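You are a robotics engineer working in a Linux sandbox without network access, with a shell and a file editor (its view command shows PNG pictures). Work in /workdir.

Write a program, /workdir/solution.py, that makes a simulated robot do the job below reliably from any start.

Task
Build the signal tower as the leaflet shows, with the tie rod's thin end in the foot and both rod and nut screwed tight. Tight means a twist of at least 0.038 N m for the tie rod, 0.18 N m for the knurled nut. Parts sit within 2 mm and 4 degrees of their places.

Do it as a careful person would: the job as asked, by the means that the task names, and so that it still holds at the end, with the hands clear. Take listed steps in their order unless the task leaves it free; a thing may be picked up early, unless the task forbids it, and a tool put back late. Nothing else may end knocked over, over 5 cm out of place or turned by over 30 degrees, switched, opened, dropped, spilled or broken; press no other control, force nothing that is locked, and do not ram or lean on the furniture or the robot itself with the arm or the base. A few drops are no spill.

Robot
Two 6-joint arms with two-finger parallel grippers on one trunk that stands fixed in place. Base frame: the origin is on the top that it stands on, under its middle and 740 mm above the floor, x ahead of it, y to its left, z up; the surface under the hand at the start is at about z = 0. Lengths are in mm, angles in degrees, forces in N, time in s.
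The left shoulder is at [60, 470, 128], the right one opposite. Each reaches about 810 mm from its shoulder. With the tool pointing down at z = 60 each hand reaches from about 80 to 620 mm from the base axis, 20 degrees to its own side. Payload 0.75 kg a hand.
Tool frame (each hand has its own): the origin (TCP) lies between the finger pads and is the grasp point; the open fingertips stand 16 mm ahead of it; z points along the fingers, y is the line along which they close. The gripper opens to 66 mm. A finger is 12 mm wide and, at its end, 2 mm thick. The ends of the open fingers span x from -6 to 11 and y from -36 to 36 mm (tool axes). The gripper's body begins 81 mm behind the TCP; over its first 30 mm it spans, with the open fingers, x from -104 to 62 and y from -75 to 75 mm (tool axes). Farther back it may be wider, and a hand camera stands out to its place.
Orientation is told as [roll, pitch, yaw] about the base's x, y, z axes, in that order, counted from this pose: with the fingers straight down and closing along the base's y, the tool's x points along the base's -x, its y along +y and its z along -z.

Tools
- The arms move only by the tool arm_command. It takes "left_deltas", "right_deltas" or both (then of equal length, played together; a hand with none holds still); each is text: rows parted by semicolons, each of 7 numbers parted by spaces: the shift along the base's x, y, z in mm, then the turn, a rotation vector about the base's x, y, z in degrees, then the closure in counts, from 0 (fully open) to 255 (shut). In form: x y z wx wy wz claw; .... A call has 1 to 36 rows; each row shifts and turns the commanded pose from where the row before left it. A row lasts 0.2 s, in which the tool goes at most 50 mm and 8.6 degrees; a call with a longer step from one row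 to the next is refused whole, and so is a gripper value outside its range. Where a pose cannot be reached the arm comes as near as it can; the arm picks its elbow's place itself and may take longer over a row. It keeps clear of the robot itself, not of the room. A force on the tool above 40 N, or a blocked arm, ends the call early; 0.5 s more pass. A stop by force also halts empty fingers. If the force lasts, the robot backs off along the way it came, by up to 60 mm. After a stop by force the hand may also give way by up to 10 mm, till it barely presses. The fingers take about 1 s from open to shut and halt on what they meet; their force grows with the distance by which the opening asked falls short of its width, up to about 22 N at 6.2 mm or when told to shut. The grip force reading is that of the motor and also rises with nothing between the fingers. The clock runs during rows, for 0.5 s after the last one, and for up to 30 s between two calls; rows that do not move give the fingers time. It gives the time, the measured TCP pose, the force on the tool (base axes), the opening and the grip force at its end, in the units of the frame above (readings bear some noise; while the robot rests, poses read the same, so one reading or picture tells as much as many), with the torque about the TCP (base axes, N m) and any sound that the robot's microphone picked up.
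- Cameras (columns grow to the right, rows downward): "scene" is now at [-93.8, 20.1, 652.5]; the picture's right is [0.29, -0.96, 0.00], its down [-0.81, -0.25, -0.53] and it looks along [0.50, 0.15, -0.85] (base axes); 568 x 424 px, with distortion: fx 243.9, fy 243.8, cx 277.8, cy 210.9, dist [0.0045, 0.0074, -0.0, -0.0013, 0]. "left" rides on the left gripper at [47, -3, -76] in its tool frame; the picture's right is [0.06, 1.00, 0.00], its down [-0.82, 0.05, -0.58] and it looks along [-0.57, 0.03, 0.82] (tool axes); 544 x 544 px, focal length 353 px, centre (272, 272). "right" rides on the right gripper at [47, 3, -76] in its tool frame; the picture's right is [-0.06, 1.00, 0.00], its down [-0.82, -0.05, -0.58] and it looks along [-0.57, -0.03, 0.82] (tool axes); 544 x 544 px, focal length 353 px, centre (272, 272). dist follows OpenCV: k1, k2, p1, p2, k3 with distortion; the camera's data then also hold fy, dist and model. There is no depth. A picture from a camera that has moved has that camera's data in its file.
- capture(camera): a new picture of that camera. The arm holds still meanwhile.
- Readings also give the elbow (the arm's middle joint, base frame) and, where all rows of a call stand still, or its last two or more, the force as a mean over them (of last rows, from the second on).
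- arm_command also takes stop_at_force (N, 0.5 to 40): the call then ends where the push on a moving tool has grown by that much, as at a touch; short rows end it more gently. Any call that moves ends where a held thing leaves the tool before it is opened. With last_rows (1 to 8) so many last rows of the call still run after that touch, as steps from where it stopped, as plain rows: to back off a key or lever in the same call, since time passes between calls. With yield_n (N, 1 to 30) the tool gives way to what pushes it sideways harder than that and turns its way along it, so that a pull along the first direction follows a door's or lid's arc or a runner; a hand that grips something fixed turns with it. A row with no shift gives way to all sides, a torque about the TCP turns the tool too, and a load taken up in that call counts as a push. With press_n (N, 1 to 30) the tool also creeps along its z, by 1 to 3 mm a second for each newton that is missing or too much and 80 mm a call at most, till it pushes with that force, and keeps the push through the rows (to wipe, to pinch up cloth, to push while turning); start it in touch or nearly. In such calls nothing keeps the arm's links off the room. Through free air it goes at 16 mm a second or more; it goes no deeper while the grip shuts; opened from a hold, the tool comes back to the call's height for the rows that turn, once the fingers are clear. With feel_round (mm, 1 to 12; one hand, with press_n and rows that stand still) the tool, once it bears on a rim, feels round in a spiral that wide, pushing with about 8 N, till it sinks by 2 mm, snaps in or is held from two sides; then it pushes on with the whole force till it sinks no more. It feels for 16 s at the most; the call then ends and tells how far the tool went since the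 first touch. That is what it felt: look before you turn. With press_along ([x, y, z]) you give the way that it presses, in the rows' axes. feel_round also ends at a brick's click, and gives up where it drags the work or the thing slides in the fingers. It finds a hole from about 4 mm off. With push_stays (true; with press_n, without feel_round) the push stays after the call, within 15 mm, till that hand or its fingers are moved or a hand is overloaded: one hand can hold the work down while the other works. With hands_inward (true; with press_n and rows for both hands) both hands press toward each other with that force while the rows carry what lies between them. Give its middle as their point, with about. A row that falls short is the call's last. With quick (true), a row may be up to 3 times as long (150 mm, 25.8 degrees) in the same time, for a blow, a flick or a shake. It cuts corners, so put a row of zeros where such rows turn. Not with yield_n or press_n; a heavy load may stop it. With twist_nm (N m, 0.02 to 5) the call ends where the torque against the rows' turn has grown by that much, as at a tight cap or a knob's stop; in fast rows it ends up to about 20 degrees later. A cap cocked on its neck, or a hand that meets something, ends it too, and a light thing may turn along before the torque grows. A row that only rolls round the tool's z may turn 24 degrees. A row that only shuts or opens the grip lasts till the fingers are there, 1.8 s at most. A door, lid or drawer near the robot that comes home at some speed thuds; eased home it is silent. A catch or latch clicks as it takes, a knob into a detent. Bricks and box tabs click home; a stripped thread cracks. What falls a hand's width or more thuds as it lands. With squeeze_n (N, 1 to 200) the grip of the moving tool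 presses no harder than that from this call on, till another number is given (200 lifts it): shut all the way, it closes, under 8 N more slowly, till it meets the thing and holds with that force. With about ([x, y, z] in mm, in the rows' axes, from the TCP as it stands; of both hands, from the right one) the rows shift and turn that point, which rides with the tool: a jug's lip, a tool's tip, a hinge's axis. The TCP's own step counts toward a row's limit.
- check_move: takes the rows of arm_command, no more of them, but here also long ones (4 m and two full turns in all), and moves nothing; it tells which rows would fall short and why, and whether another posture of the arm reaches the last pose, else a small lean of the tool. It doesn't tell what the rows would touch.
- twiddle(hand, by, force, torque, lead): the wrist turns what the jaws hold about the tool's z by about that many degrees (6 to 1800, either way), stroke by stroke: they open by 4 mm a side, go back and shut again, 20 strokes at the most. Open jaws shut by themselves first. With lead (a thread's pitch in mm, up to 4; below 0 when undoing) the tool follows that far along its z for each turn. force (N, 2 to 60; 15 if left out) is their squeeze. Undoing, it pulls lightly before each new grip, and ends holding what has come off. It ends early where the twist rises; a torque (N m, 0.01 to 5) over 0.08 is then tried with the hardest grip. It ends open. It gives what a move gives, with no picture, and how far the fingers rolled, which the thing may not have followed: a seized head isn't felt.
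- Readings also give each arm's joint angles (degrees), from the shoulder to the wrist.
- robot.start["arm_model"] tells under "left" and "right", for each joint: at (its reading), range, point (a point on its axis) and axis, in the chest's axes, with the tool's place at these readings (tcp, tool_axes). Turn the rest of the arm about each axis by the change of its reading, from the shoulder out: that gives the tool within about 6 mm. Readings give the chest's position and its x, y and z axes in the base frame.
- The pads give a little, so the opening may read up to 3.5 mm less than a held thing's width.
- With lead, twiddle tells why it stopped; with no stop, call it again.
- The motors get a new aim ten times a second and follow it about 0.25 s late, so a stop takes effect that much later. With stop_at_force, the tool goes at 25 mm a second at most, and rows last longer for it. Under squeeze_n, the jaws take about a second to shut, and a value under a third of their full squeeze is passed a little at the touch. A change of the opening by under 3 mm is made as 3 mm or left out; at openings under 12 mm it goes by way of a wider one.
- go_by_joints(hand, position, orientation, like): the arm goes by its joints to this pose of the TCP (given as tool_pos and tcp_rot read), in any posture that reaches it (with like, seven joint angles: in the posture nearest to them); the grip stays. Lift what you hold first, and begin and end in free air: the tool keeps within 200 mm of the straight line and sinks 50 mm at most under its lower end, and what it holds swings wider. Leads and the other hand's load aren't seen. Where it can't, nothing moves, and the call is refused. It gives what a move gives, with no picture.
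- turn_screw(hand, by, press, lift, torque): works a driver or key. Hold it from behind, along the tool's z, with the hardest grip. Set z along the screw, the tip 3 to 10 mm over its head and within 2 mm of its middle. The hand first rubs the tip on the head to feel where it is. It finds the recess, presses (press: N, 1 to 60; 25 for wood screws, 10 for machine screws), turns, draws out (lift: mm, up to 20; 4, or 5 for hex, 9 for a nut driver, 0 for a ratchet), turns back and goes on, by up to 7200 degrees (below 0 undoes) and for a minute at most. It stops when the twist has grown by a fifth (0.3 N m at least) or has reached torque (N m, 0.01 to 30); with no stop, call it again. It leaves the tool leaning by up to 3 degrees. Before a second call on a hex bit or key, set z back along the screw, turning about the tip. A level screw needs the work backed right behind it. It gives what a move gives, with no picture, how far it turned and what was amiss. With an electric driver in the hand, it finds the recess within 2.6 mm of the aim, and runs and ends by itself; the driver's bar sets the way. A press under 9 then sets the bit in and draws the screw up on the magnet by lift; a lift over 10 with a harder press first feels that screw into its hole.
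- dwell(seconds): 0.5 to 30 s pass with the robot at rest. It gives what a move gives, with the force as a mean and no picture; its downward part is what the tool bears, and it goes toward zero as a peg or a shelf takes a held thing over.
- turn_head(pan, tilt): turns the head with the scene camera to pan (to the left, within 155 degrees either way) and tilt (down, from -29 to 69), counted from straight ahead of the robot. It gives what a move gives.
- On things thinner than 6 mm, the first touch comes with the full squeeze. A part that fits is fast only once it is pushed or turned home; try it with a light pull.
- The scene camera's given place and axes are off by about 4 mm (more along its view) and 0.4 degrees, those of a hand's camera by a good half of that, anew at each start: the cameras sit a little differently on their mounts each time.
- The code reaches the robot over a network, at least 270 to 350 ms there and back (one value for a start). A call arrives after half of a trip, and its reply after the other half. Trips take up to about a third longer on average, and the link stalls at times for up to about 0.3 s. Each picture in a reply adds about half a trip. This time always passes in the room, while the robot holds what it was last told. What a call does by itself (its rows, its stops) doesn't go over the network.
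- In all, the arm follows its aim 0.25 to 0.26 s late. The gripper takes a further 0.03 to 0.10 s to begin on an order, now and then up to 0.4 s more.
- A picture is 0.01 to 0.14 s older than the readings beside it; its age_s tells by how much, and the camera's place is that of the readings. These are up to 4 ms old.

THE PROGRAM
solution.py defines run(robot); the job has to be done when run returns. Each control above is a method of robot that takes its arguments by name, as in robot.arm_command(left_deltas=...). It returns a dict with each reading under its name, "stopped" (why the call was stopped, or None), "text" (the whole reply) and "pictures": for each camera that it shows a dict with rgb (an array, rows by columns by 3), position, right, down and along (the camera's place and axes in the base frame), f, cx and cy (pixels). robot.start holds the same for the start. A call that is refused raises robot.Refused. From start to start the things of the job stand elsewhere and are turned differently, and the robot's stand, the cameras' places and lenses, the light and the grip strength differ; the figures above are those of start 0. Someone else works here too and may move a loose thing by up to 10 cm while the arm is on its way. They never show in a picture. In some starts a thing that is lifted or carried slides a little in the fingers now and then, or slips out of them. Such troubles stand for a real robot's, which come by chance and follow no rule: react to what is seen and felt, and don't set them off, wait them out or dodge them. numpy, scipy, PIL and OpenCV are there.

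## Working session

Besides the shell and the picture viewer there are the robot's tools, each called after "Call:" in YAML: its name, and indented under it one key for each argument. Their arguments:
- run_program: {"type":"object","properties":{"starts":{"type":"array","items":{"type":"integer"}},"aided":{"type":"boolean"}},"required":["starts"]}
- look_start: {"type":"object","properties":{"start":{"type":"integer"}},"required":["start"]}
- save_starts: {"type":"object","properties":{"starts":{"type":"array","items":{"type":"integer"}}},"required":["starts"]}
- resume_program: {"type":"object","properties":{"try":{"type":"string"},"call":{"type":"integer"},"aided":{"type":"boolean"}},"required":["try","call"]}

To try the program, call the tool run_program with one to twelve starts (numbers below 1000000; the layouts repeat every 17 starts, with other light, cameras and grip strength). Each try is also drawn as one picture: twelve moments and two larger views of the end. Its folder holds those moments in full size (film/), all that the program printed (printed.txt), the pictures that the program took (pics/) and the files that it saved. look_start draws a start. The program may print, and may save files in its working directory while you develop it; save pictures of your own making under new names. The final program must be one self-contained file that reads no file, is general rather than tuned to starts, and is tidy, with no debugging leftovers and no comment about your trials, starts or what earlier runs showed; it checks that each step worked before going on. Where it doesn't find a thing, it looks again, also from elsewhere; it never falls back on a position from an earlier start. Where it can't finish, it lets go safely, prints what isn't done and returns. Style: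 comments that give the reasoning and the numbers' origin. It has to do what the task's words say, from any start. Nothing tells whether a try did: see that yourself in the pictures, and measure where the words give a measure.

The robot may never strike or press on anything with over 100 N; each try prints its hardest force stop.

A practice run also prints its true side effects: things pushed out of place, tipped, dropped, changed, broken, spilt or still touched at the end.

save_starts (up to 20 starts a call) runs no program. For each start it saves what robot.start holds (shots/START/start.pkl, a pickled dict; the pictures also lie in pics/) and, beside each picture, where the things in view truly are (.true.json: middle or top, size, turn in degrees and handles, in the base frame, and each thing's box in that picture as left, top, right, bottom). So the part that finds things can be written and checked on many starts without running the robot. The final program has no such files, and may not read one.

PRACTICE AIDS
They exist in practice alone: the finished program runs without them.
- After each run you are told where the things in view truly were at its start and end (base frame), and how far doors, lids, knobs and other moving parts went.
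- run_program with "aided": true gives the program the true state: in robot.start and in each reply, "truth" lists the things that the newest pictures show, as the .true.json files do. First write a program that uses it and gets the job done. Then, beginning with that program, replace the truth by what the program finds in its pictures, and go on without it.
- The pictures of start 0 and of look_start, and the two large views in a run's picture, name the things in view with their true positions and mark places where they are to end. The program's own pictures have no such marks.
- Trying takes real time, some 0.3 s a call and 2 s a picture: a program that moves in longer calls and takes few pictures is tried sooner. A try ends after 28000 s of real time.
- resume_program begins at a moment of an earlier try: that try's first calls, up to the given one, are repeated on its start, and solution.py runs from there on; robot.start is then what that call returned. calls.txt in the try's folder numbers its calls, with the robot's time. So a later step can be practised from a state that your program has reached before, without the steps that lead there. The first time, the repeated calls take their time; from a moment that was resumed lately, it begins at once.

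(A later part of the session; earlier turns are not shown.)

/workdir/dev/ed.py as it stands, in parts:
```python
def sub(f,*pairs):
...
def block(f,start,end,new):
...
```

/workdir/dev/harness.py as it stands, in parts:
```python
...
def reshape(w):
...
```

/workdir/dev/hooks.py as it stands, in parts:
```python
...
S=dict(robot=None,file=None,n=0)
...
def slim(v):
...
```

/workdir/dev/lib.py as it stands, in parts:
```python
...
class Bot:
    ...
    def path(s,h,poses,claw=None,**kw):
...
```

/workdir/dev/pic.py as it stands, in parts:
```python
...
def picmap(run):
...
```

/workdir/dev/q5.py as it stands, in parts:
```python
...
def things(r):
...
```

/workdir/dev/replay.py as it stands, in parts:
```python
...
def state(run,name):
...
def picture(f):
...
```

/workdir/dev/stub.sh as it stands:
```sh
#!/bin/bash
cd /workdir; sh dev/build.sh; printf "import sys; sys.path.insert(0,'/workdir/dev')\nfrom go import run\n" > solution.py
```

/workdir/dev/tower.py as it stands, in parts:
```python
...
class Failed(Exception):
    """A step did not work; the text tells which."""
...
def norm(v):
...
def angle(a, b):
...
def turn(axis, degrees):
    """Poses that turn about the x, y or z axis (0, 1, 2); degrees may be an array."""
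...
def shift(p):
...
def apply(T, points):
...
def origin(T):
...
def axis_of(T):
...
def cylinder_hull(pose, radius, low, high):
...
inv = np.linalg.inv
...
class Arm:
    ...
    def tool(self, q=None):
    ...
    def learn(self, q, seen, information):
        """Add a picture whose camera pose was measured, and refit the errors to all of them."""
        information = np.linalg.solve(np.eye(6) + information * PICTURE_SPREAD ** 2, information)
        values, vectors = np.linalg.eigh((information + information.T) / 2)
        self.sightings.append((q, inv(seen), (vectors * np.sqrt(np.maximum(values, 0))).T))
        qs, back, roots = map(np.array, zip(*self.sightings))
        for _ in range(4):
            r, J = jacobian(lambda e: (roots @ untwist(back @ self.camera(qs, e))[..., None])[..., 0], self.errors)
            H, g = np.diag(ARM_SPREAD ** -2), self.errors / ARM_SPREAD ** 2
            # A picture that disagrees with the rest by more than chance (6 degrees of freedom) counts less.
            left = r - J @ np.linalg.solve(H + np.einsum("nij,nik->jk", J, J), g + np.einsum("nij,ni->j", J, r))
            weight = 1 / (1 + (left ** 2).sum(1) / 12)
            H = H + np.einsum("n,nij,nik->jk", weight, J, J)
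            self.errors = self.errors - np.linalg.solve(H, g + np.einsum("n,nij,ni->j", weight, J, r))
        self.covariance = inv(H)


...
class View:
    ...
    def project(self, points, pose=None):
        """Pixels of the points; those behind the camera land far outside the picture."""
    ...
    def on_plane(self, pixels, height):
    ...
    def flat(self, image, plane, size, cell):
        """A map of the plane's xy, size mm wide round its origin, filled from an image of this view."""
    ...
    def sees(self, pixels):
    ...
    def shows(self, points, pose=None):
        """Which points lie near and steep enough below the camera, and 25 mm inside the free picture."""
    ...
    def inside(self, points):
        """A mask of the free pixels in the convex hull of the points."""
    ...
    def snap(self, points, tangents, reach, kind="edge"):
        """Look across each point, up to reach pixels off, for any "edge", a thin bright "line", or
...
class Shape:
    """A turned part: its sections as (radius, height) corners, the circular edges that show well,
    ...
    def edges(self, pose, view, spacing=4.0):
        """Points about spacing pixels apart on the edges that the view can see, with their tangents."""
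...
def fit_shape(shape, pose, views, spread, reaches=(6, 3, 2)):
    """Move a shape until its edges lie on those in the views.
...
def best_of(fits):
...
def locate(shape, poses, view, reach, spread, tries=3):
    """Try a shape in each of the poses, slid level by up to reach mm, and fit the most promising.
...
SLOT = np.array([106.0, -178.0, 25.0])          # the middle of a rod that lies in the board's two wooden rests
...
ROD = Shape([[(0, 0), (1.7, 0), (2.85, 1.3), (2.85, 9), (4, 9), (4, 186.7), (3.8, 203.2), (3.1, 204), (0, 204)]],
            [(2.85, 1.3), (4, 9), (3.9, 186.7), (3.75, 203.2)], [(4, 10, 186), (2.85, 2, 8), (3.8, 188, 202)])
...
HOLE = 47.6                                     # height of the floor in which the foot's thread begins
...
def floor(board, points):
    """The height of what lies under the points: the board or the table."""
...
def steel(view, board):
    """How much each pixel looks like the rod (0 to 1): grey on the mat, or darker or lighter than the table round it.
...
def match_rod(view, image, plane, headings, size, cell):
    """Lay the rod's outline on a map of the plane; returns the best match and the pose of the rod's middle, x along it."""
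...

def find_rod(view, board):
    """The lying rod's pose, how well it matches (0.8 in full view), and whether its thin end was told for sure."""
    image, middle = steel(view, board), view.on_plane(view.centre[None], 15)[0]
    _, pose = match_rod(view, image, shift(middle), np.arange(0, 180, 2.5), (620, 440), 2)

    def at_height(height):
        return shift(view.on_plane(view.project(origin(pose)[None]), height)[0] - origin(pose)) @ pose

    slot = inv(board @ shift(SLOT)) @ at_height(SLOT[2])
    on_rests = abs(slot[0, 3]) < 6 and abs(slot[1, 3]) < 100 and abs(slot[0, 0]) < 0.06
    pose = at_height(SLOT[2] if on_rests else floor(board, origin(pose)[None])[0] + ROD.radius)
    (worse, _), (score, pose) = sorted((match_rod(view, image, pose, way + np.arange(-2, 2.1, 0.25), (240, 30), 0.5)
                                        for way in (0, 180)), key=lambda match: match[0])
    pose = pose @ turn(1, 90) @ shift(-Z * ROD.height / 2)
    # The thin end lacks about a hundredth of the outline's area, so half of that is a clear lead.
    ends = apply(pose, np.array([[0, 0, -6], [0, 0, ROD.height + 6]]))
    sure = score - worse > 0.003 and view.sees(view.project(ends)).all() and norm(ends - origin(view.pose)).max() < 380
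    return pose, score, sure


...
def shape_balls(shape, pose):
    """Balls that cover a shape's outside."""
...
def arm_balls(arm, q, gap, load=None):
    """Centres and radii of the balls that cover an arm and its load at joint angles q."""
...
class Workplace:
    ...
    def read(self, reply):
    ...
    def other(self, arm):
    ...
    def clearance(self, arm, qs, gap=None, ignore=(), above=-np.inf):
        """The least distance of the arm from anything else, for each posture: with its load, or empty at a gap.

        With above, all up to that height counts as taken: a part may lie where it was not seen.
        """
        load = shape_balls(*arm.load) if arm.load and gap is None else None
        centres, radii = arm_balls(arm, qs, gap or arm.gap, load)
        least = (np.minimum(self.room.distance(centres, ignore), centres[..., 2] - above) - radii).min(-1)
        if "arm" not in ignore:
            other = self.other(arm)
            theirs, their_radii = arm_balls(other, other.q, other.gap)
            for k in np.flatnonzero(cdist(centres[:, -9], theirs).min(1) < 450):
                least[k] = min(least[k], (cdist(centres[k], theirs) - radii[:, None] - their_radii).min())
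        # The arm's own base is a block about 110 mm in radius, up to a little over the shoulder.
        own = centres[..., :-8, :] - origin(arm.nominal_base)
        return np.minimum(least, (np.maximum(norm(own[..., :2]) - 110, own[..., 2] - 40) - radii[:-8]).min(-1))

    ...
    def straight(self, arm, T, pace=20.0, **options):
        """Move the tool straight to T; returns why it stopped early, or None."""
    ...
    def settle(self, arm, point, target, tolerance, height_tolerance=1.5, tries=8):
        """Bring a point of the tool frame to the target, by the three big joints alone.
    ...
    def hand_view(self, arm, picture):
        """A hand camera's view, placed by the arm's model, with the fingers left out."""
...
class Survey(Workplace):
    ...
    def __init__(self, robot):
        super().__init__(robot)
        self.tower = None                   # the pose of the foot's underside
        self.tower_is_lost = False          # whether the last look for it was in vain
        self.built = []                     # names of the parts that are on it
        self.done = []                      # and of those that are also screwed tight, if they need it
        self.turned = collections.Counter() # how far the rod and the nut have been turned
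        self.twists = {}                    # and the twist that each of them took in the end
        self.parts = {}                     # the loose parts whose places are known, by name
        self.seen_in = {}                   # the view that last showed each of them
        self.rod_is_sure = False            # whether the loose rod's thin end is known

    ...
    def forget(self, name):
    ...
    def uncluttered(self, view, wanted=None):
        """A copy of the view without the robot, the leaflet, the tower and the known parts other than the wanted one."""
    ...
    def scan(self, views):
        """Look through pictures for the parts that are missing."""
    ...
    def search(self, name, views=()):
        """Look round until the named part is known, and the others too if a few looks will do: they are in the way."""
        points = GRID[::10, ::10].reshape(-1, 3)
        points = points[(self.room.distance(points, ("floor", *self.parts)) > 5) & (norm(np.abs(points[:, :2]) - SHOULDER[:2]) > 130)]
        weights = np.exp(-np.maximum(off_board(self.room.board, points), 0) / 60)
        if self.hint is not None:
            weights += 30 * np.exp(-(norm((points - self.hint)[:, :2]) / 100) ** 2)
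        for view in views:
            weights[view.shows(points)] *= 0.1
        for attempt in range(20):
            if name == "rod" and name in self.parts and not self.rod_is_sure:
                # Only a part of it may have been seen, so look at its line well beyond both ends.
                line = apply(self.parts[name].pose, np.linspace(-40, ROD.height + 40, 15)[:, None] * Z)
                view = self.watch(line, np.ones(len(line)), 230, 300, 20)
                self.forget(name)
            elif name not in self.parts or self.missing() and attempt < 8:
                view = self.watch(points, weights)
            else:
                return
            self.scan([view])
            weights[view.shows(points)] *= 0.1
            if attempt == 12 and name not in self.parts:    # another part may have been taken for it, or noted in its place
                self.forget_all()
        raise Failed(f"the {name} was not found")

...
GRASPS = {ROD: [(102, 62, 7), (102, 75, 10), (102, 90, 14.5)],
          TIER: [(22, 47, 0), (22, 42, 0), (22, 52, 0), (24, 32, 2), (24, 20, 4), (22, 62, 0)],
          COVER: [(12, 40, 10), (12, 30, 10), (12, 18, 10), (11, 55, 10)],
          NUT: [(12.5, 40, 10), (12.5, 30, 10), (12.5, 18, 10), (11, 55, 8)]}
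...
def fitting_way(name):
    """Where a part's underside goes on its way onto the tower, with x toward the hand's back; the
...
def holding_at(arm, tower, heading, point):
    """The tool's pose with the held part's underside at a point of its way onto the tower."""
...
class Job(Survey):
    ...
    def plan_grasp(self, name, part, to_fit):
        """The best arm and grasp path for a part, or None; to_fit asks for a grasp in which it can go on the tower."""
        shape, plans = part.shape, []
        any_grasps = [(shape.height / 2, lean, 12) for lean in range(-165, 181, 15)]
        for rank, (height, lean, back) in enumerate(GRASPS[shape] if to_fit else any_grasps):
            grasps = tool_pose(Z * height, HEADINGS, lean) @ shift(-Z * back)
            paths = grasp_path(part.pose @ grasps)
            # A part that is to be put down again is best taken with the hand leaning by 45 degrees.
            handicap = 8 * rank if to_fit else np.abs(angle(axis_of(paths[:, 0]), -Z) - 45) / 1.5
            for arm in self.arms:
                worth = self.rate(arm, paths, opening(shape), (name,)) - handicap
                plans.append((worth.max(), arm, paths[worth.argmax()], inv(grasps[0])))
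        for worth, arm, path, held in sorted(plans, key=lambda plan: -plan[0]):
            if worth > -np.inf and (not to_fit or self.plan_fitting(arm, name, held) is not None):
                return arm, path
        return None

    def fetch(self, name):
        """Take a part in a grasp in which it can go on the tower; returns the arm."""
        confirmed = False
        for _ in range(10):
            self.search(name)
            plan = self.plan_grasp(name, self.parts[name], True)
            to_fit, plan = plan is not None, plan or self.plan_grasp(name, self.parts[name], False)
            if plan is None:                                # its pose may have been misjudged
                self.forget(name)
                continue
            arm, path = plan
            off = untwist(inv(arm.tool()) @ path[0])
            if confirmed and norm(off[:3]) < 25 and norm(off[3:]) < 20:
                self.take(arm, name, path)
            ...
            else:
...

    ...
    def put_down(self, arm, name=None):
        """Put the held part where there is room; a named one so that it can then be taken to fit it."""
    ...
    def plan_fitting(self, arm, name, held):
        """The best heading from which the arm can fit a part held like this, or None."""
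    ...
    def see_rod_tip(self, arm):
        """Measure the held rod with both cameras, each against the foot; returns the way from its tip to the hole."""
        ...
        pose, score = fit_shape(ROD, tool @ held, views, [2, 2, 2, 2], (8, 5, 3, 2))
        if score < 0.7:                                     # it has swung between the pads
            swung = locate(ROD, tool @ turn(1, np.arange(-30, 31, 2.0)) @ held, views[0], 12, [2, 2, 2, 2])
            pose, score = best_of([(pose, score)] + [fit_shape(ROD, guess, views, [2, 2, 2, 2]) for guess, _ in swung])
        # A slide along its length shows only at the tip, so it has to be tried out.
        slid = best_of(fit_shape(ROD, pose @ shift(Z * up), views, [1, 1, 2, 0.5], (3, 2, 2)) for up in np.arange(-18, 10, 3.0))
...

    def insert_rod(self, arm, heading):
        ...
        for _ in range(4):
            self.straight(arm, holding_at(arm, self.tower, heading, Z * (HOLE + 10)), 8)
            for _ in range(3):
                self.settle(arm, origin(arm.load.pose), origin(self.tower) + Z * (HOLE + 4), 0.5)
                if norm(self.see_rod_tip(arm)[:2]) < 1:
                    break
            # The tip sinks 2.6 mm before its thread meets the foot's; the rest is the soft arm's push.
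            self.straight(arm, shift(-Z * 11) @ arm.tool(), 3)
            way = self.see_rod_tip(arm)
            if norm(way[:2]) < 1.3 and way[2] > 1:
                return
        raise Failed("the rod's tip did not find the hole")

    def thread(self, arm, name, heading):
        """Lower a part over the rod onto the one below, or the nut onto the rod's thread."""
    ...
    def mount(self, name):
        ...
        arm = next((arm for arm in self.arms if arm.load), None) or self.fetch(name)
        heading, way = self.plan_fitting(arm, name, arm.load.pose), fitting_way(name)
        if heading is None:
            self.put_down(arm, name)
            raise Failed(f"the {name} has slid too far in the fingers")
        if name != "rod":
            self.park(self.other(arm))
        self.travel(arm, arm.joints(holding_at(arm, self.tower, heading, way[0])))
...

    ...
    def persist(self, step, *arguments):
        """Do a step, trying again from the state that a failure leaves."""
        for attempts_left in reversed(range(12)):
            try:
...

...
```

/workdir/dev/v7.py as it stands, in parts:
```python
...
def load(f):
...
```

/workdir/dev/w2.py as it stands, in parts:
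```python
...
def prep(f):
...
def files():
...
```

View /tmp/m.png

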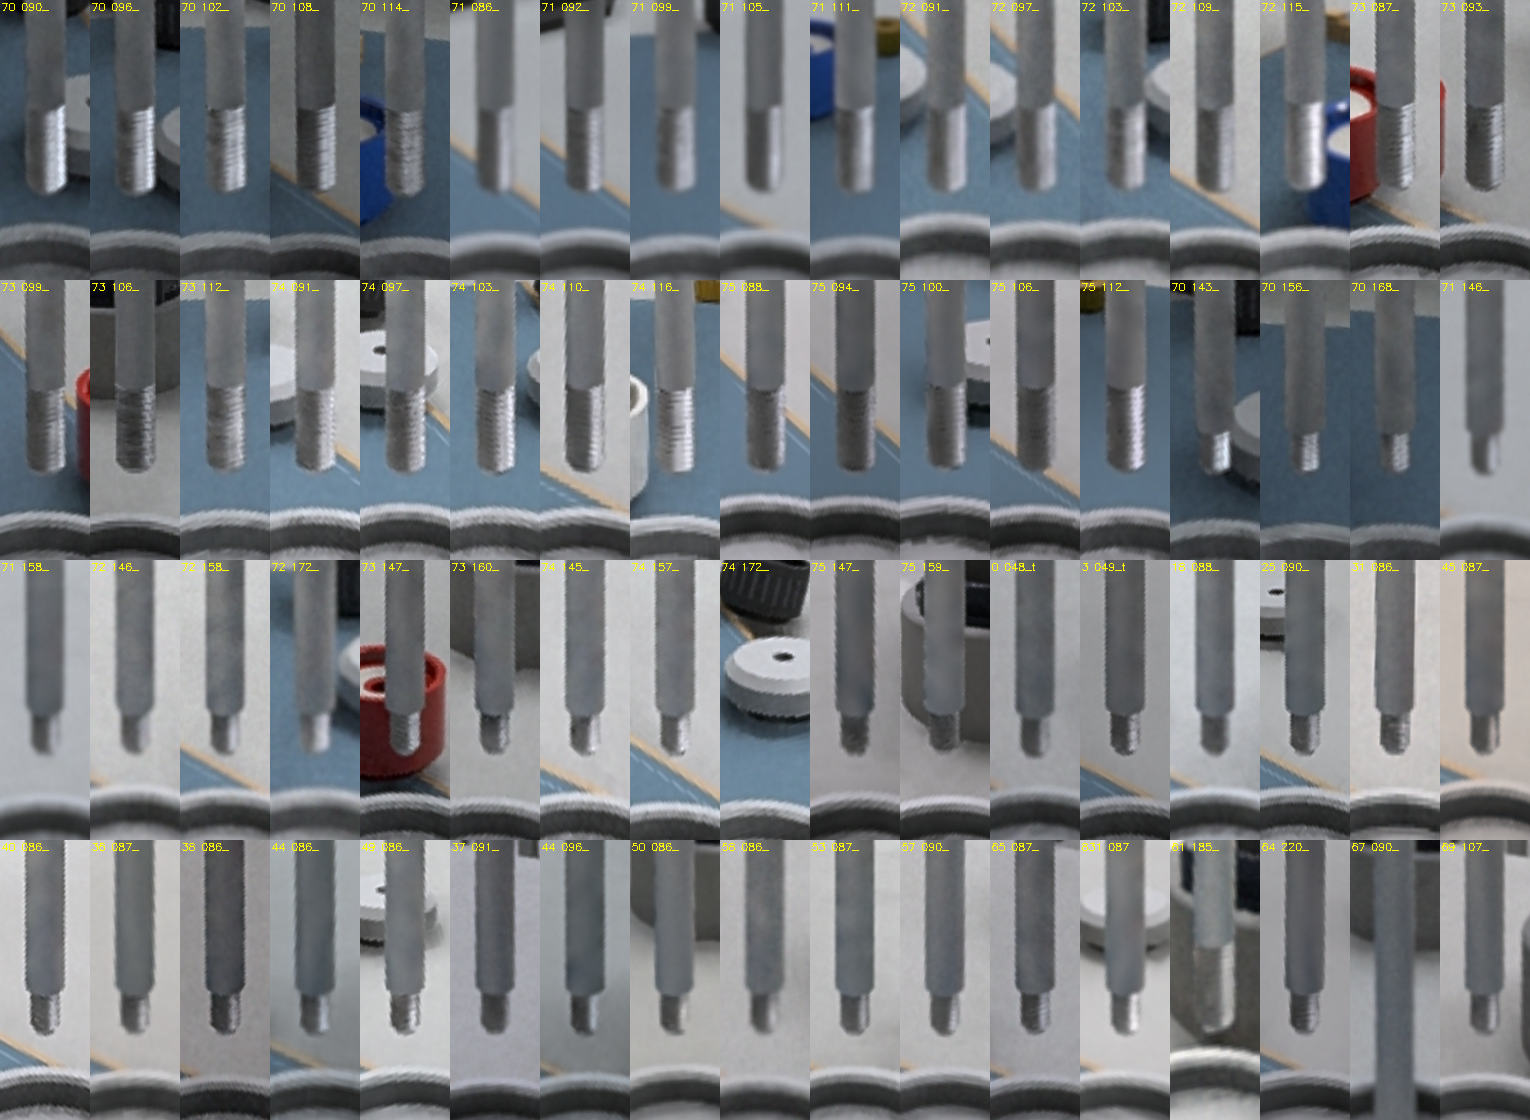

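```bash
cd /workdir; cat > dev/w4.py <<'E'
from w2 import *
def rod_end(view,pose):
    eye=apply(inv(pose),origin(view.pose)[None])[0]
    plane=pose@turn(2,np.degrees(np.arctan2(eye[1],eye[0]))+90)@turn(0,90)@shift(Y*8)
    image=view.flat(view.image,plane,(5,80),0.25)
    slope=np.sqrt(sum((cv2.Sobel(image,-1,*order,scale=1/8)**2).sum(2) for order in ((1,0),(0,1))))
    busy=(slope/(slope+C))[:,1:-1].mean(1,keepdims=True).astype('f4')
    z=np.arange(-9,26.1,0.25); out=[]
    for L in (9,17.3):
        votes=cv2.matchTemplate(busy,((z>0)&(z<L)).astype('f4')[:,None],cv2.TM_CCOEFF_NORMED)[:,0]
        out.append((votes.max(),(votes.argmax()-(len(votes)-1)/2)/4-0.5))
    return out,busy
if __name__=='__main__':
  if not os.path.exists('/tmp/ends.pkl'):
    D=[]
    for f in files():
        w,views,pose,score=prep(f); D.append((f,hooks.slim(views[0]),pose,score))
    pickle.dump(D,open('/tmp/ends.pkl','wb'))
  D=[(f,hooks.fat(v),p,s) for f,v,p,s in pickle.load(open('/tmp/ends.pkl','rb'))]
  for C in (0.003,0.006,0.012):
    R={True:[],False:[]}
    for f,v,pose,score in D:
        if score<0.5 or 'start67' in f: continue
        ((a,za),(b,zb)),_=rod_end(v,pose); thick='thick' in f or '043_start61' in f; R[thick].append((a-b,a,b,za,zb))
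    for k,r in R.items():
        r=np.array(r); print(C,'thick' if k else 'thin',len(r)); print(' lead',np.sort(r[:,0]).round(2)[[0,1,2,len(r)//2,-3,-2,-1]].tolist(),'own',np.sort(r[:,2 if k else 1]).round(2)[:4].tolist(),'z',np.sort(r[:,4 if k else 3]).round(1)[[0,1,len(r)//2,-2,-1]].tolist())
E
python3 dev/w4.py; python3 dev/q7.py runs/044_start74 150 172 rod | cut -c1-200
```

```text
0.003 thick 31
 lead [-0.3, -0.22, -0.19, -0.06, 0.06, 0.09, 0.09] own [0.46, 0.46, 0.47, 0.48] z [-16.9, -16.6, -0.6, 0.1, 0.1]
0.003 thin 70
 lead [-0.07, -0.02, -0.01, 0.25, 0.41, 0.41, 0.43] own [0.46, 0.49, 0.49, 0.52] z [-16.9, -1.9, -1.1, -0.6, -0.6]
0.006 thick 31
 lead [-0.3, -0.25, -0.24, -0.09, 0.07, 0.12, 0.13] own [0.43, 0.43, 0.44, 0.48] z [-16.9, -16.6, -0.6, 0.1, 0.1]
0.006 thin 70
 lead [-0.07, -0.02, -0.02, 0.29, 0.4, 0.42, 0.45] own [0.45, 0.48, 0.52, 0.52] z [-16.9, -1.9, -1.1, -0.6, -0.6]
0.012 thick 31
 lead [-0.29, -0.27, -0.26, -0.11, 0.12, 0.15, 0.16] own [0.38, 0.38, 0.39, 0.46] z [-16.9, -16.6, -0.6, 0.4, 0.4]
0.012 thin 70
 lead [-0.07, -0.02, -0.02, 0.32, 0.42, 0.44, 0.46] own [0.45, 0.5, 0.51, 0.52] z [-16.9, -14.9, -1.4, -0.6, -0.6]
150 dwe r 1  [270.2, 15.2, 195.3] [48.9, 17.7, 93.8, 70.5, 58.5, 80.1] F [0.1, 0.4, -0.6] 6.9  [264, 20, 189]t1
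152 arm l 6 9 0 [333.4, 84.6, 140.2] [44.0, 7.5, 106.9, 40.7, 42.1, -139.9] F [3.9, -2.6, -0.2] 66.0  [264, 20, 190]t1
153 go_ l 1  [333.1, 84.8, 140.0] [44.0, 7.5, 106.9, 40.7, 42.2, -140.0] F [2.2, -1.5, -0.1] 66.0  [264, 20, 190]t1
154 dwe r 1  [270.3, 15.1, 195.4] [48.9, 17.6, 93.8, 70.5, 58.5, 80.1] F [0.8, 1.1, -1.7] 6.9  [264, 20, 190]t1
156 dwe r 1  [270.3, 14.9, 195.1] [48.9, 17.6, 93.8, 70.5, 58.5, 80.1] F [0.3, 1.3, -1.9] 6.9  [264, 20, 190]t1
158 arm l 36 7 0 [197.7, 49.4, 211.9] [80.2, 5.0, 90.4, -20.0, 69.3, 103.5] F [0.7, 0.8, -3.1] 66.0  [265, 19, 190]t18
159 arm l 1 2 0 [196.9, 48.8, 214.3] [80.6, 5.0, 90.0, -20.7, 69.8, 106.1] F [0.0, -1.4, -1.5] 66.0  [265, 19, 190]t18
160 arm l 4 9 0 [150.9, 7.8, 131.3] [87.0, 16.2, 90.0, -21.7, 64.1, 106.9] F [0.0, -0.3, 1.3] 66.0  [265, 19, 190]t18
161 go_ l 1  [149.8, 8.2, 130.6] [87.0, 16.2, 90.0, -21.4, 64.1, 106.6] F [-1.1, -1.0, -0.7] 66.0  [265, 19, 190]t18
162 dwe r 1  [271.0, 14.9, 196.0] [48.8, 17.6, 93.6, 70.3, 58.5, 80.1] F [-1.1, -1.1, -0.8] 7.1  [265, 19, 190]t18
164 dwe r 1  [271.1, 14.8, 196.1] [48.8, 17.6, 93.5, 70.3, 58.5, 80.1] F [-0.9, -0.4, -1.5] 7.1  [265, 19, 190]t18
166 arm l 27 7 0 [185.1, 117.4, 259.5] [59.5, 5.5, 79.8, 21.2, 100.1, -67.6] F [-0.6, -0.2, -2.3] 66.0  [265, 20, 191]t18
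167 arm l 6 6 0 [299.2, 92.4, 134.0] [45.6, 14.6, 93.5, 30.0, 68.7, -67.7] F [0.1, -0.9, 1.5] 66.0  [265, 20, 191]t18
168 go_ l 1  [298.9, 92.1, 132.6] [45.6, 14.6, 93.8, 30.2, 68.4, -67.6] F [2.4, -1.4, -0.1] 66.0  [265, 20, 191]t18
169 dwe r 1  [271.1, 15.1, 196.6] [48.8, 17.7, 93.4, 70.3, 58.5, 80.1] F [-1.2, -0.7, -1.0] 7.1  [265, 20, 191]t18
171 dwe r 1  [271.1, 15.1, 196.6] [48.9, 17.7, 93.4, 70.3, 58.5, 80.1] F [-0.7, 0.3, -0.7] 7.1  [265, 20, 191]t18
```

```bash
cd /workdir; cat > dev/w5.py <<'E'
from w2 import *
D=[(f,hooks.fat(v),p,s) for f,v,p,s in pickle.load(open('/tmp/ends.pkl','rb'))]
D=[d for d in D if d[3]>0.5 and 'start67' not in d[0]]
def mk(r,L):
    sec=[[(0,0),(r-1,0),(r,1),(r,L),(4,L),(4,40),(0,40)]]
    return Shape(sec,[(r,1)],[]),Shape(sec,[(3.95,L)],[]),Shape(sec,[],[(r,1.5,min(L,9)-.5)])
ENDS=[mk(2.85,9),mk(3.8,17.3)]
def share(S,pose,v,reach=1):
    p,t=S.edges(pose,v,1.2); seen,found,px,n=v.snap(p,t,2); off=np.abs(((px-v.project(p))*n).sum(1)); return (found&(off<0.8)).mean()
def testA(v,pose):
    out=[]
    ups=np.arange(-12,12.1,0.5)
    W=np.array([[share(E[2],pose@shift(Z*u),v) for u in np.r_[ups[0]-np.arange(8.5,0,-.5),ups]] for E in ENDS])
    beyond=W.max(0)[:len(ups)]
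    for k,E in enumerate(ENDS):
        s=np.array([share(E[0],pose@shift(Z*u),v)+share(E[1],pose@shift(Z*u),v) for u in ups])+W[k,17:]-beyond
        out.append((s.max(),ups[s.argmax()]))
    return out
def testB(v,pose,C=0.012):
    slope=np.sqrt(sum((cv2.Sobel(v.image,-1,*order,scale=1/8)**2).sum(2) for order in ((1,0),(0,1)))); busy=slope/(slope+C)
    out=[]; ups=np.arange(-12,12.1,0.5)
    for r,L in ((2.85,9),(3.8,17.3)):
        s=[]
        for u in ups:
            P=pose@shift(Z*u)
            body=v.inside(cylinder_hull(P,4,L+.5,60))>0
            thread=(v.inside(cylinder_hull(P,r,0,L+.5))>0)&~body
            window=(v.inside(cylinder_hull(P,3.5,-8,0))>0)|(v.inside(cylinder_hull(P,2.5,0,26))>0)|thread
            s.append(np.corrcoef(thread[window],busy[window])[0,1])
        s=np.array(s); out.append((s.max(),ups[s.argmax()]))
    return out
for test in (testA,testB):
    R={True:[],False:[]}
    for f,v,pose,score in D:
        ((a,za),(b,zb))=test(v,pose); thick='thick' in f or '043_start61' in f; R[thick].append((a-b,a,b,za,zb))
    for k,r in R.items():
        r=np.array(r); print(test.__name__,'thick' if k else 'thin',len(r)); print(' lead',np.sort(r[:,0]).round(2)[[0,1,2,len(r)//2,-3,-2,-1]].tolist(),'own',np.sort(r[:,2 if k else 1]).round(2)[:4].tolist(),'z',np.sort(r[:,4 if k else 3]).round(1)[[0,1,len(r)//2,-2,-1]].tolist())
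E
time python3 dev/w5.py
```

```text
testA thick 31
 lead [-1.54, -1.07, -1.03, -0.58, -0.16, -0.12, 0.11] own [1.61, 1.68, 1.75, 1.81] z [0.0, 0.0, 1.0, 1.5, 1.5]
testA thin 70
 lead [0.13, 0.16, 0.27, 1.09, 1.53, 1.54, 1.64] own [1.7, 1.81, 1.83, 1.83] z [-0.5, -0.5, 0.0, 0.0, 0.0]
testB thick 31
 lead [-0.32, -0.32, -0.32, -0.2, -0.08, -0.07, -0.03] own [0.43, 0.43, 0.43, 0.45] z [-12.0, 0.5, 1.5, 2.0, 2.5]
testB thin 70
 lead [-0.03, -0.01, 0.01, 0.17, 0.29, 0.29, 0.3] own [0.43, 0.44, 0.48, 0.49] z [0.0, 0.0, 0.5, 1.0, 1.0]
real	0m35.875s
user	0m35.397s
sys	0m0.497s
```

```bash
cd /workdir; cat > dev/w6.py <<'E'
from v7 import *
from tower import *
from q5 import things
import glob,re
def margins(view,board):
    image, middle = steel(view, board), view.on_plane(view.centre[None], 15)[0]
    _, pose = match_rod(view, image, shift(middle), np.arange(0, 180, 2.5), (620, 440), 2)
    def at_height(height):
        return shift(view.on_plane(view.project(origin(pose)[None]), height)[0] - origin(pose)) @ pose
    slot = inv(board @ shift(SLOT)) @ at_height(SLOT[2])
    on_rests = abs(slot[0, 3]) < 6 and abs(slot[1, 3]) < 100 and abs(slot[0, 0]) < 0.06
    pose = at_height(SLOT[2] if on_rests else floor(board, origin(pose)[None])[0] + ROD.radius)
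    (worse, _), (score, pose) = sorted((match_rod(view, image, pose, way + np.arange(-2, 2.1, 0.25), (240, 30), 0.5) for way in (0, 180)), key=lambda match: match[0])
    pose = pose @ turn(1, 90) @ shift(-Z * ROD.height / 2)
    ends = apply(pose, np.array([[0, 0, -6], [0, 0, ROD.height + 6]]))
    return pose,score,score-worse,view.sees(view.project(ends)).all() and norm(ends - origin(view.pose)).max() < 380,on_rests
for run in sorted(sum((glob.glob('runs/'+a+'*') for a in sys.argv[1:]),[])):
    try: w=state(run,'prepared'); log=pickle.load(open(run+'/log.pkl','rb'))
    except Exception as e: continue
    m=pic.picmap(run); out=[]; true=w.parts['rod'].pose
    for call in [c for c in m if c<=w.call and 'right' in m[c]]:
        k=call
        while 'left_tool_pos' not in log[k][2]: k-=1
        w.read(log[k][2]); v=w.hand_view(w.arms[1],picture(m[call]))
        pose,score,lead,whole,rests=margins(w.uncluttered(v,'rod'),w.room.board)
        if score>0.4 and whole: out.append(f"{1000*lead*np.sign(axis_of(pose)@axis_of(true)):.1f}({score:.2f}{'' if rests else ' off'})")
    print(run[5:],things(log[0][2]).get('tie rod',{}).get('yaw'),(axis_of(true)).round(1),*out,flush=True)
E
timeout 560 python3 dev/w6.py 039 041 043 044 038; grep -c "  rod" runs/03[89]*/trace.txt runs/041*/trace.txt | tr '\n' ' '; grep -h "  rod" runs/03[89]*/trace.txt runs/041*/trace.txt | awk '{print $NF}' | tr -d ']' | awk '$1<0' | sort -n | tr '\n' ' '
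```

```text
038_start34 0.0 [-0. -1.  0.] 7.8(0.80)
038_start36 0.0 [-0. -1.  0.] 8.3(0.65)
038_start37 0.0 [-0. -1.  0.] 3.7(0.76)
038_start38 0.0 [-0. -1.  0.] 7.0(0.75)
038_start43 0.0 [-0. -1.  0.] 4.5(0.79)
038_start44 0.0 [-0. -1.  0.] 7.2(0.82)
038_start47 0.0 [ 0. -1.  0.] 4.6(0.84)
038_start49 0.0 [-0. -1.  0.] 7.2(0.74)
039_start34 0.0 [-0. -1.  0.] 9.9(0.79)
039_start37 0.0 [-0. -1.  0.] 5.5(0.77)
039_start43 0.0 [-0. -1.  0.] 4.0(0.81)
039_start44 0.0 [-0. -1.  0.] 8.2(0.83) 4.2(0.75)
039_start49 0.0 [-0. -1.  0.] 7.9(0.82) 7.5(0.82)
039_start50 0.0 [-0. -1.  0.] 6.0(0.71) 5.5(0.85)
039_start52 0.0 [-0. -1.  0.] 8.8(0.85)
039_start58 0.0 [-0. -1.  0.] 5.0(0.85)
041_start311 0.0 [-0. -1.  0.] 5.1(0.82)
041_start53 0.0 [-0. -1.  0.] 3.9(0.84)
041_start55 0.0 [-0. -1.  0.] 8.1(0.78)
041_start57 0.0 [-0. -1.  0.] 5.2(0.81)
041_start63 0.0 [-0. -1.  0.] 6.1(0.82)
041_start65 0.0 [-0. -1.  0.] 7.5(0.83)
041_start727 0.0 [-0. -1.  0.] 7.2(0.81)
041_start831 0.0 [ 0. -1.  0.] 6.0(0.83)
043_start60 0.0 [-0. -1.  0.] 5.9(0.82)
043_start61 0.0 [-0. -1.  0.] 8.0(0.82)
043_start62 0.0 [-0. -1.  0.] 7.0(0.82)
043_start64 0.0 [-0. -1.  0.] 4.8(0.65) 3.5(0.83)
043_start66 0.0 [ 0. -1.  0.] 5.6(0.64)
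043_start67 0.0 [-0. -1.  0.] 6.9(0.81)
043_start68 0.0 [-0. -1.  0.] 6.5(0.82)
043_start69 0.0 [-0. -1.  0.] 6.3(0.83)
044_start70 0.0 [-0. -1.  0.] 5.4(0.80)
044_start71 0.0 [-0. -1.  0.] 5.2(0.80)
044_start72 0.0 [-0. -1.  0.] 8.0(0.71)
044_start73 0.0 [-0. -1.  0.] 6.0(0.79)
044_start74 0.0 [-0. -1.  0.] 5.5(0.84)
044_start75 0.0 [-0. -1.  0.] 7.8(0.75)
runs/038_start34/trace.txt:4 runs/038_start36/trace.txt:3 runs/038_start37/trace.txt:3 runs/038_start38/trace.txt:4 runs/038_start43/trace.txt:4 runs/038_start44/trace.txt:3 runs/038_start47/trace.txt:3 runs/038_start49/trace.txt:3 runs/039_start34/trace.txt:5 runs/039_start37/trace.txt:3 runs/039_start43/trace.txt:4 runs/039_start44/trace.txt:3 runs/039_start49/trace.txt:3 runs/039_start50/trace.txt:4 runs/039_start52/trace.txt:3 runs/039_start58/trace.txt:4 runs/041_start311/trace.txt:3 runs/041_start53/trace.txt:3 runs/041_start55/trace.txt:3 runs/041_start57/trace.txt:3 runs/041_start63/trace.txt:3 runs/041_start65/trace.txt:3 runs/041_start727/trace.txt:3 runs/041_start831/trace.txt:3 -2.9 -2.8 -2.8 -2.8 -2.7 -2.7 -2.7 -2.7 -2.7 -2.6 -2.6 -2.6 -2.6 -2.6 -2.6 -2.6 -2.5 -2.5 -2.4 -2.4 -2.4 -2.2 -2.2       
```

```bash
cd /workdir; python3 - <<'E'
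import sys; sys.path.insert(0,'dev')
from ed import *
sub('37_find.py',
'''def find_rod(view, board):
    """The lying rod's pose, how well it matches (0.8 in full view), and whether its thin end was told for sure."""
''','''def in_slot(board, rod):
    """Whether the rod lies in its rests with both ends free: only there, over the bare mat, can they be told apart."""
    return norm(ROD.middle(rod) - origin(board @ shift(SLOT))) < 10


def find_rod(view, board):
    """The lying rod's pose, how well it matches (0.8 in full view), and whether no other view would tell more."""
''',
'''    # The thin end lacks about a hundredth of the outline's area, so half of that is a clear lead.
    ends = apply(pose, np.array([[0, 0, -6], [0, 0, ROD.height + 6]]))
    sure = score - worse > 0.003 and view.sees(view.project(ends)).all() and norm(ends - origin(view.pose)).max() < 380
    return pose, score, sure
''','''    ends = apply(pose, np.array([[0, 0, -6], [0, 0, ROD.height + 6]]))
    whole = view.sees(view.project(ends)).all() and norm(ends - origin(view.pose)).max() < 380
    # The thin end lacks about a hundredth of the outline's area, so a third of that is a clear lead.
    return pose, score, whole and (score - worse > 0.003 or not in_slot(board, pose))
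''')
sub('50_robot.py',
'''            theirs, their_radii = arm_balls(other, other.q, other.gap)
''','''            theirs, their_radii = arm_balls(other, other.q, other.gap, other.load and shape_balls(*other.load))
''')
sub('60_survey.py',
'''self.rod_is_sure = False            # whether the loose rod's thin end is known''','''self.rod_is_sure = False            # whether the loose rod has been seen well enough''',
'''        for attempt in range(20):
            if name == "rod"''','''        second_looks = 0
        for attempt in range(20):
            if name == "rod"''',
'''                self.forget(name)
            elif''','''                self.forget(name)
                second_looks += 1
            elif''',
'''            self.scan([view])
            weights[view.shows(points)] *= 0.1
''','''            self.scan([view])
            self.rod_is_sure |= second_looks > 4            # an end may be hidden from all sides
            weights[view.shows(points)] *= 0.1
''')
sub('70_job.py',
'''        any_grasps = [(shape.height / 2, lean, 12) for lean in range(-165, 181, 15)]
''','''        any_grasps = GRASPS[ROD] if shape is ROD else [(shape.height / 2, lean, 12) for lean in range(-165, 181, 15)]
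''',
'''            plan = self.plan_grasp(name, self.parts[name], True)
            to_fit, plan = plan is not None, plan or self.plan_grasp(name, self.parts[name], False)
''','''            # A part that lies awkwardly, or a rod out of its rests, is first put down better.
            part = self.parts[name]
            plan = (name != "rod" or in_slot(self.room.board, part.pose)) and self.plan_grasp(name, part, True)
            to_fit, plan = bool(plan), plan or self.plan_grasp(name, part, False)
''',
'''            self.forget(name)
        # The pads''','''            self.forget(name)
            self.rod_is_sure, self.attempts = False, 0
        # The pads''',
'''        if score < 0.7:                                     # it has swung between the pads
            swung = locate(ROD, tool @ turn(1, np.arange(-30, 31, 2.0)) @ held, views[0], 12, [2, 2, 2, 2])
            pose, score = best_of([(pose, score)] + [fit_shape(ROD, guess, views, [2, 2, 2, 2]) for guess, _ in swung])
''','''        if score < 0.7:                                     # it has slid and swung between the pads
            guesses = tool @ turn(1, np.arange(-30, 31, 2.0)) @ held @ shift(X * np.array([[-6], [0], [6]]))[:, None]
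            pose, score = best_of(fit_shape(ROD, guess, views, [2, 2, 2, 2], (8, 5, 3, 2)) for guess in guesses.reshape(-1, 4, 4))
''',
'''        heading, way = self.plan_fitting(arm, name, arm.load.pose), fitting_way(name)
        if heading is None:
            self.put_down(arm, name)
            raise Failed(f"the {name} has slid too far in the fingers")
''','''        heading, way = self.plan_fitting(arm, name, arm.load.pose), fitting_way(name)
        self.attempts += 1
        if heading is None or self.attempts > 4:
            self.put_down(arm, name)
            raise Failed(f"the {name} has to be taken anew")
''',
'''reversed(range(12))''','''reversed(range(16))''')
block('70_job.py','''        for _ in range(4):
            self.straight(arm, holding_at(arm, self.tower, heading, Z * (HOLE + 10)), 8)''','''    def thread(''','''        self.straight(arm, holding_at(arm, self.tower, heading, Z * (HOLE + 10)), 8)
        for _ in range(3):
            self.settle(arm, origin(arm.load.pose), origin(self.tower) + Z * (HOLE + 4), 0.5)
            way = self.see_rod_tip(arm)
            if norm(way[:2]) < 1:
                break
        # The tip sinks 2.6 mm before its thread meets the foot's; the rest is the soft arm's push.
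        self.straight(arm, shift(Z * (way[2] - 7)) @ arm.tool(), 3)
        way = self.see_rod_tip(arm)
        if norm(way[:2]) > 1.3 or abs(way[2] - 2.6) > 1.4:
            raise Failed("the rod's tip did not find the hole")

''')
sub('60_survey.py','''        self.turned = collections.Counter() #''','''        self.attempts = 0                   # how often the held part has been tried on it
        self.turned = collections.Counter() #''')
E
sh dev/stub.sh; cat > dev/w7.py <<'E'
from v7 import *
from tower import *
from q5 import things
import time
hooks.S['print']=True
for f in sys.argv[1:]:
    w,views=load(f); arm=[a for a in w.arms if a.load][0]; it=iter(views); w.look=lambda a:next(it)
    k=int(os.path.basename(f)[5:9]); log=pickle.load(open(os.path.dirname(f)+'/log.pkl','rb')); t=time.time()
    try: way=w.see_rod_tip(arm); P=arm.tool(views[1].q)@arm.load.pose; print(f,ROD.middle(P)-origin(w.tower),angle(axis_of(P),Z),time.time()-t)
    except Failed as e: print(f,e)
    T=things(log[k-1][2]); print('   truth',np.array(T['tie rod']['centre'])-T['tower foot']['centre']+[0,0,27],T['tie rod']['tilt'])
E
python3 dev/w7.py runs/044_start74/view_01[67]* runs/043_start68/view_0086* runs/043_start67/view_*tip*
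```

```text
tower 0.87 [ 0.1 -0.6  0.1] [-0.   0.1]
  rod 0.85 0.81 [-28.9  -3.2   4.7  -1.4  16.8   0.2] -0.1 tip [-15.6  25.6  36. ]
runs/044_start74/view_0165_thin.pkl [ -0.5  -0.3 181.1] 17.114021631852214 2.3540399074554443
   truth [  0.  -1. 181.] 18
tower 0.89 [0.2 0.2 0.1] [-0.  0.]
  rod 0.83 0.82 [-29.9  -2.4   5.   -1.   17.7   0.1] 0.0 tip [-15.3  26.4  36.8]
runs/044_start74/view_0172_thin.pkl [ -0.2  -1.3 181.4] 18.019550291489196 2.289807081222534
   truth [  0.   0. 182.] 18
tower 0.86 [-0.1 -0.   0. ] [0.1 0. ]
  rod 0.89 0.87 [ 25.7  -0.   -1.9   0.3 -12.4   0. ] -0.1 tip [ 12.6 -22.7  28.2]
runs/043_start68/view_0086_tip.pkl [  3.4  -3.1 175.5] 12.236301284109611 2.1452078819274902
   truth [  4.  -3. 176.] 12
tower 0.77 [ 0. -0.  0.] [-0.  0.]
  rod 0.71 0.75 [ 2.   0.5  0.2  0.5 -0.5 -0. ] -14.6 tip [ 0.1  0.1 30.5]
runs/043_start67/view_0090_tip.pkl [ -0.2   0.4 165.5] 0.2375939042364654 0.22514843940734863
   truth [  0.   0. 147.] 0
tower 0.83 [ 0. -0.  0.] [-0.  0.]
  rod 0.69 0.88 [ 3.9  3.4 -1.2  1.6 -1.1 -0. ] -10.0 tip [0.3 0.3 8. ]
runs/043_start67/view_0103_tip.pkl [  0.1   0.1 147.7] 0.16532335662199624 2.355247735977173
   truth [  0.   0. 147.] 0
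tower 0.79 [-0.  -0.1  0. ] [0.  0.1]
  rod 0.77 0.72 [ 3.9 -1.1 -0.8 -0.4 -1.5  0. ] -6.2 tip [-2.7 -0.9 -4.8]
runs/043_start67/view_0108_tip.pkl [  0.1   0.4 144.7] 1.7121360360672127 0.20610380172729492
   truth [  0.   0. 147.] 0
tower 0.82 [ 0.1 -0.1  0. ] [-0.   0.1]
  rod 0.7 0.72 [-4.9 -0.1  0.4 -0.2  2.3 -0. ] 0.0 tip [-1.   4.1  4.3]
runs/043_start67/view_0121_tip.pkl [  0.5   1.5 153.9] 1.6753061989963098 2.1779637336730957
   truth [  1.   1. 155.] 2
tower 0.83 [ 0. -0.  0.] [-0.  0.]
  rod 0.7 0.7 [-0.2 -0.4  0.1 -0.1 -0.1  0. ] 0.1 tip [-1.6  0.5  4.2]
runs/043_start67/view_0133_tip.pkl [  0.5  -1.5 153.7] 1.6169796039159103 2.1512598991394043
   truth [  1.  -2. 155.] 2
tower 0.82 [ 0. -0.  0.] [-0.  0.]
  rod 0.69 0.7 [-0.   0.6  0.5  0.2 -0.1  0. ] 3.3 tip [ 1.2 -0.4  3.9]
runs/043_start67/view_0139_tip.pkl [  3.1  -2.6 153.4] 1.6165237543615822 2.119861125946045
   truth [  3.  -3. 154.] 2
tower 0.83 [ 0. -0.  0.] [-0.  0.]
  rod 0.72 0.8 [-1.5 -2.2  0.1 -0.6  0.8 -0. ] 0.8 tip [-1.8  2.2 -0.8]
runs/043_start67/view_0144_tip.pkl [  2.2  -2.4 149.4] 3.3802025944116183 0.1983485221862793
   truth [  3.  -2. 149.] 4
tower 0.82 [ 0. -0.  0.] [-0.  0.]
  rod 0.83 0.8 [-2.5 -0.3  0.1 -0.1  1.2  0. ] 3.3 tip [-1.4  3.4  4.7]
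runs/043_start67/view_0151_tip.pkl [ -0.7   2.9 154.3] 0.4636451655174222 0.18899869918823242
   truth [  0.   3. 154.] 1
tower 0.82 [ 0.1 -0.   0. ] [-0.  0.]
  rod 0.8 0.77 [-0.3  0.4 -0.4  0.1 -0.1  0. ] -0.1 tip [-0.3 -2.4  3.6]
runs/043_start67/view_0163_tip.pkl [  0.7  -2.2 153.2] 0.5629937793795959 0.18862700462341309
   truth [  1.  -2. 153.] 1
tower 0.83 [ 0. -0.  0.] [-0.  0.]
  rod 0.81 0.79 [-0.1 -0.5  0.2 -0.1  0.2 -0. ] 0.0 tip [0.2 0.6 4.2]
runs/043_start67/view_0174_tip.pkl [  1.1  -0.4 153.7] 0.7480361835777138 0.19044208526611328
   truth [  2.   0. 154.] 1
tower 0.79 [ 0. -0.  0.] [-0.  0.]
  rod 0.85 0.85 [ 3.3  0.9  0.4  0.4 -1.6  0. ] 0.0 tip [ 0.2  0.  -2.4]
runs/043_start67/view_0179_tip.pkl [ -0.1   0.3 147.2] 0.26138093850675154 0.19180655479431152
   truth [  0.   0. 147.] 0
```

```bash
cd /workdir; for f in $(grep -l "slipped" runs/0[34]*/printed.txt | grep -v 043_); do d=$(dirname $f); echo $d; grep -n "left the tool" -B2 $d/calls.txt | cut -c1-260 | head -8; done; python3 - <<'E'
import json
json.dump({"78":[["lift","rod",30],["carry","white",0.5],["lift","nut",20]],
"79":[["carry","rod",0.3],["lift","buzzer",30],["carry","cover",0.3]],
"80":[["swing","rod",12,4,0],["top","blue",3],["carry","nut",0.4]],
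"81":[["lift","rod",20],["tower","green",60],["lift","cover",20]],
"82":[["screw","rod",50],["top","orange",6],["screw","nut",40]],
"83":[["lift","rod",50],["carry","red",0.8],["top","nut",2]]},open('/workdir/dev/faults.json','w'))
E
python3 dev/lint.py dev/tower.py
```

```text
runs/036_start45
runs/040_start415
runs/040_start727
runs/041_start57
runs/041_start727
unused ['_', 'run']
undefined []
```

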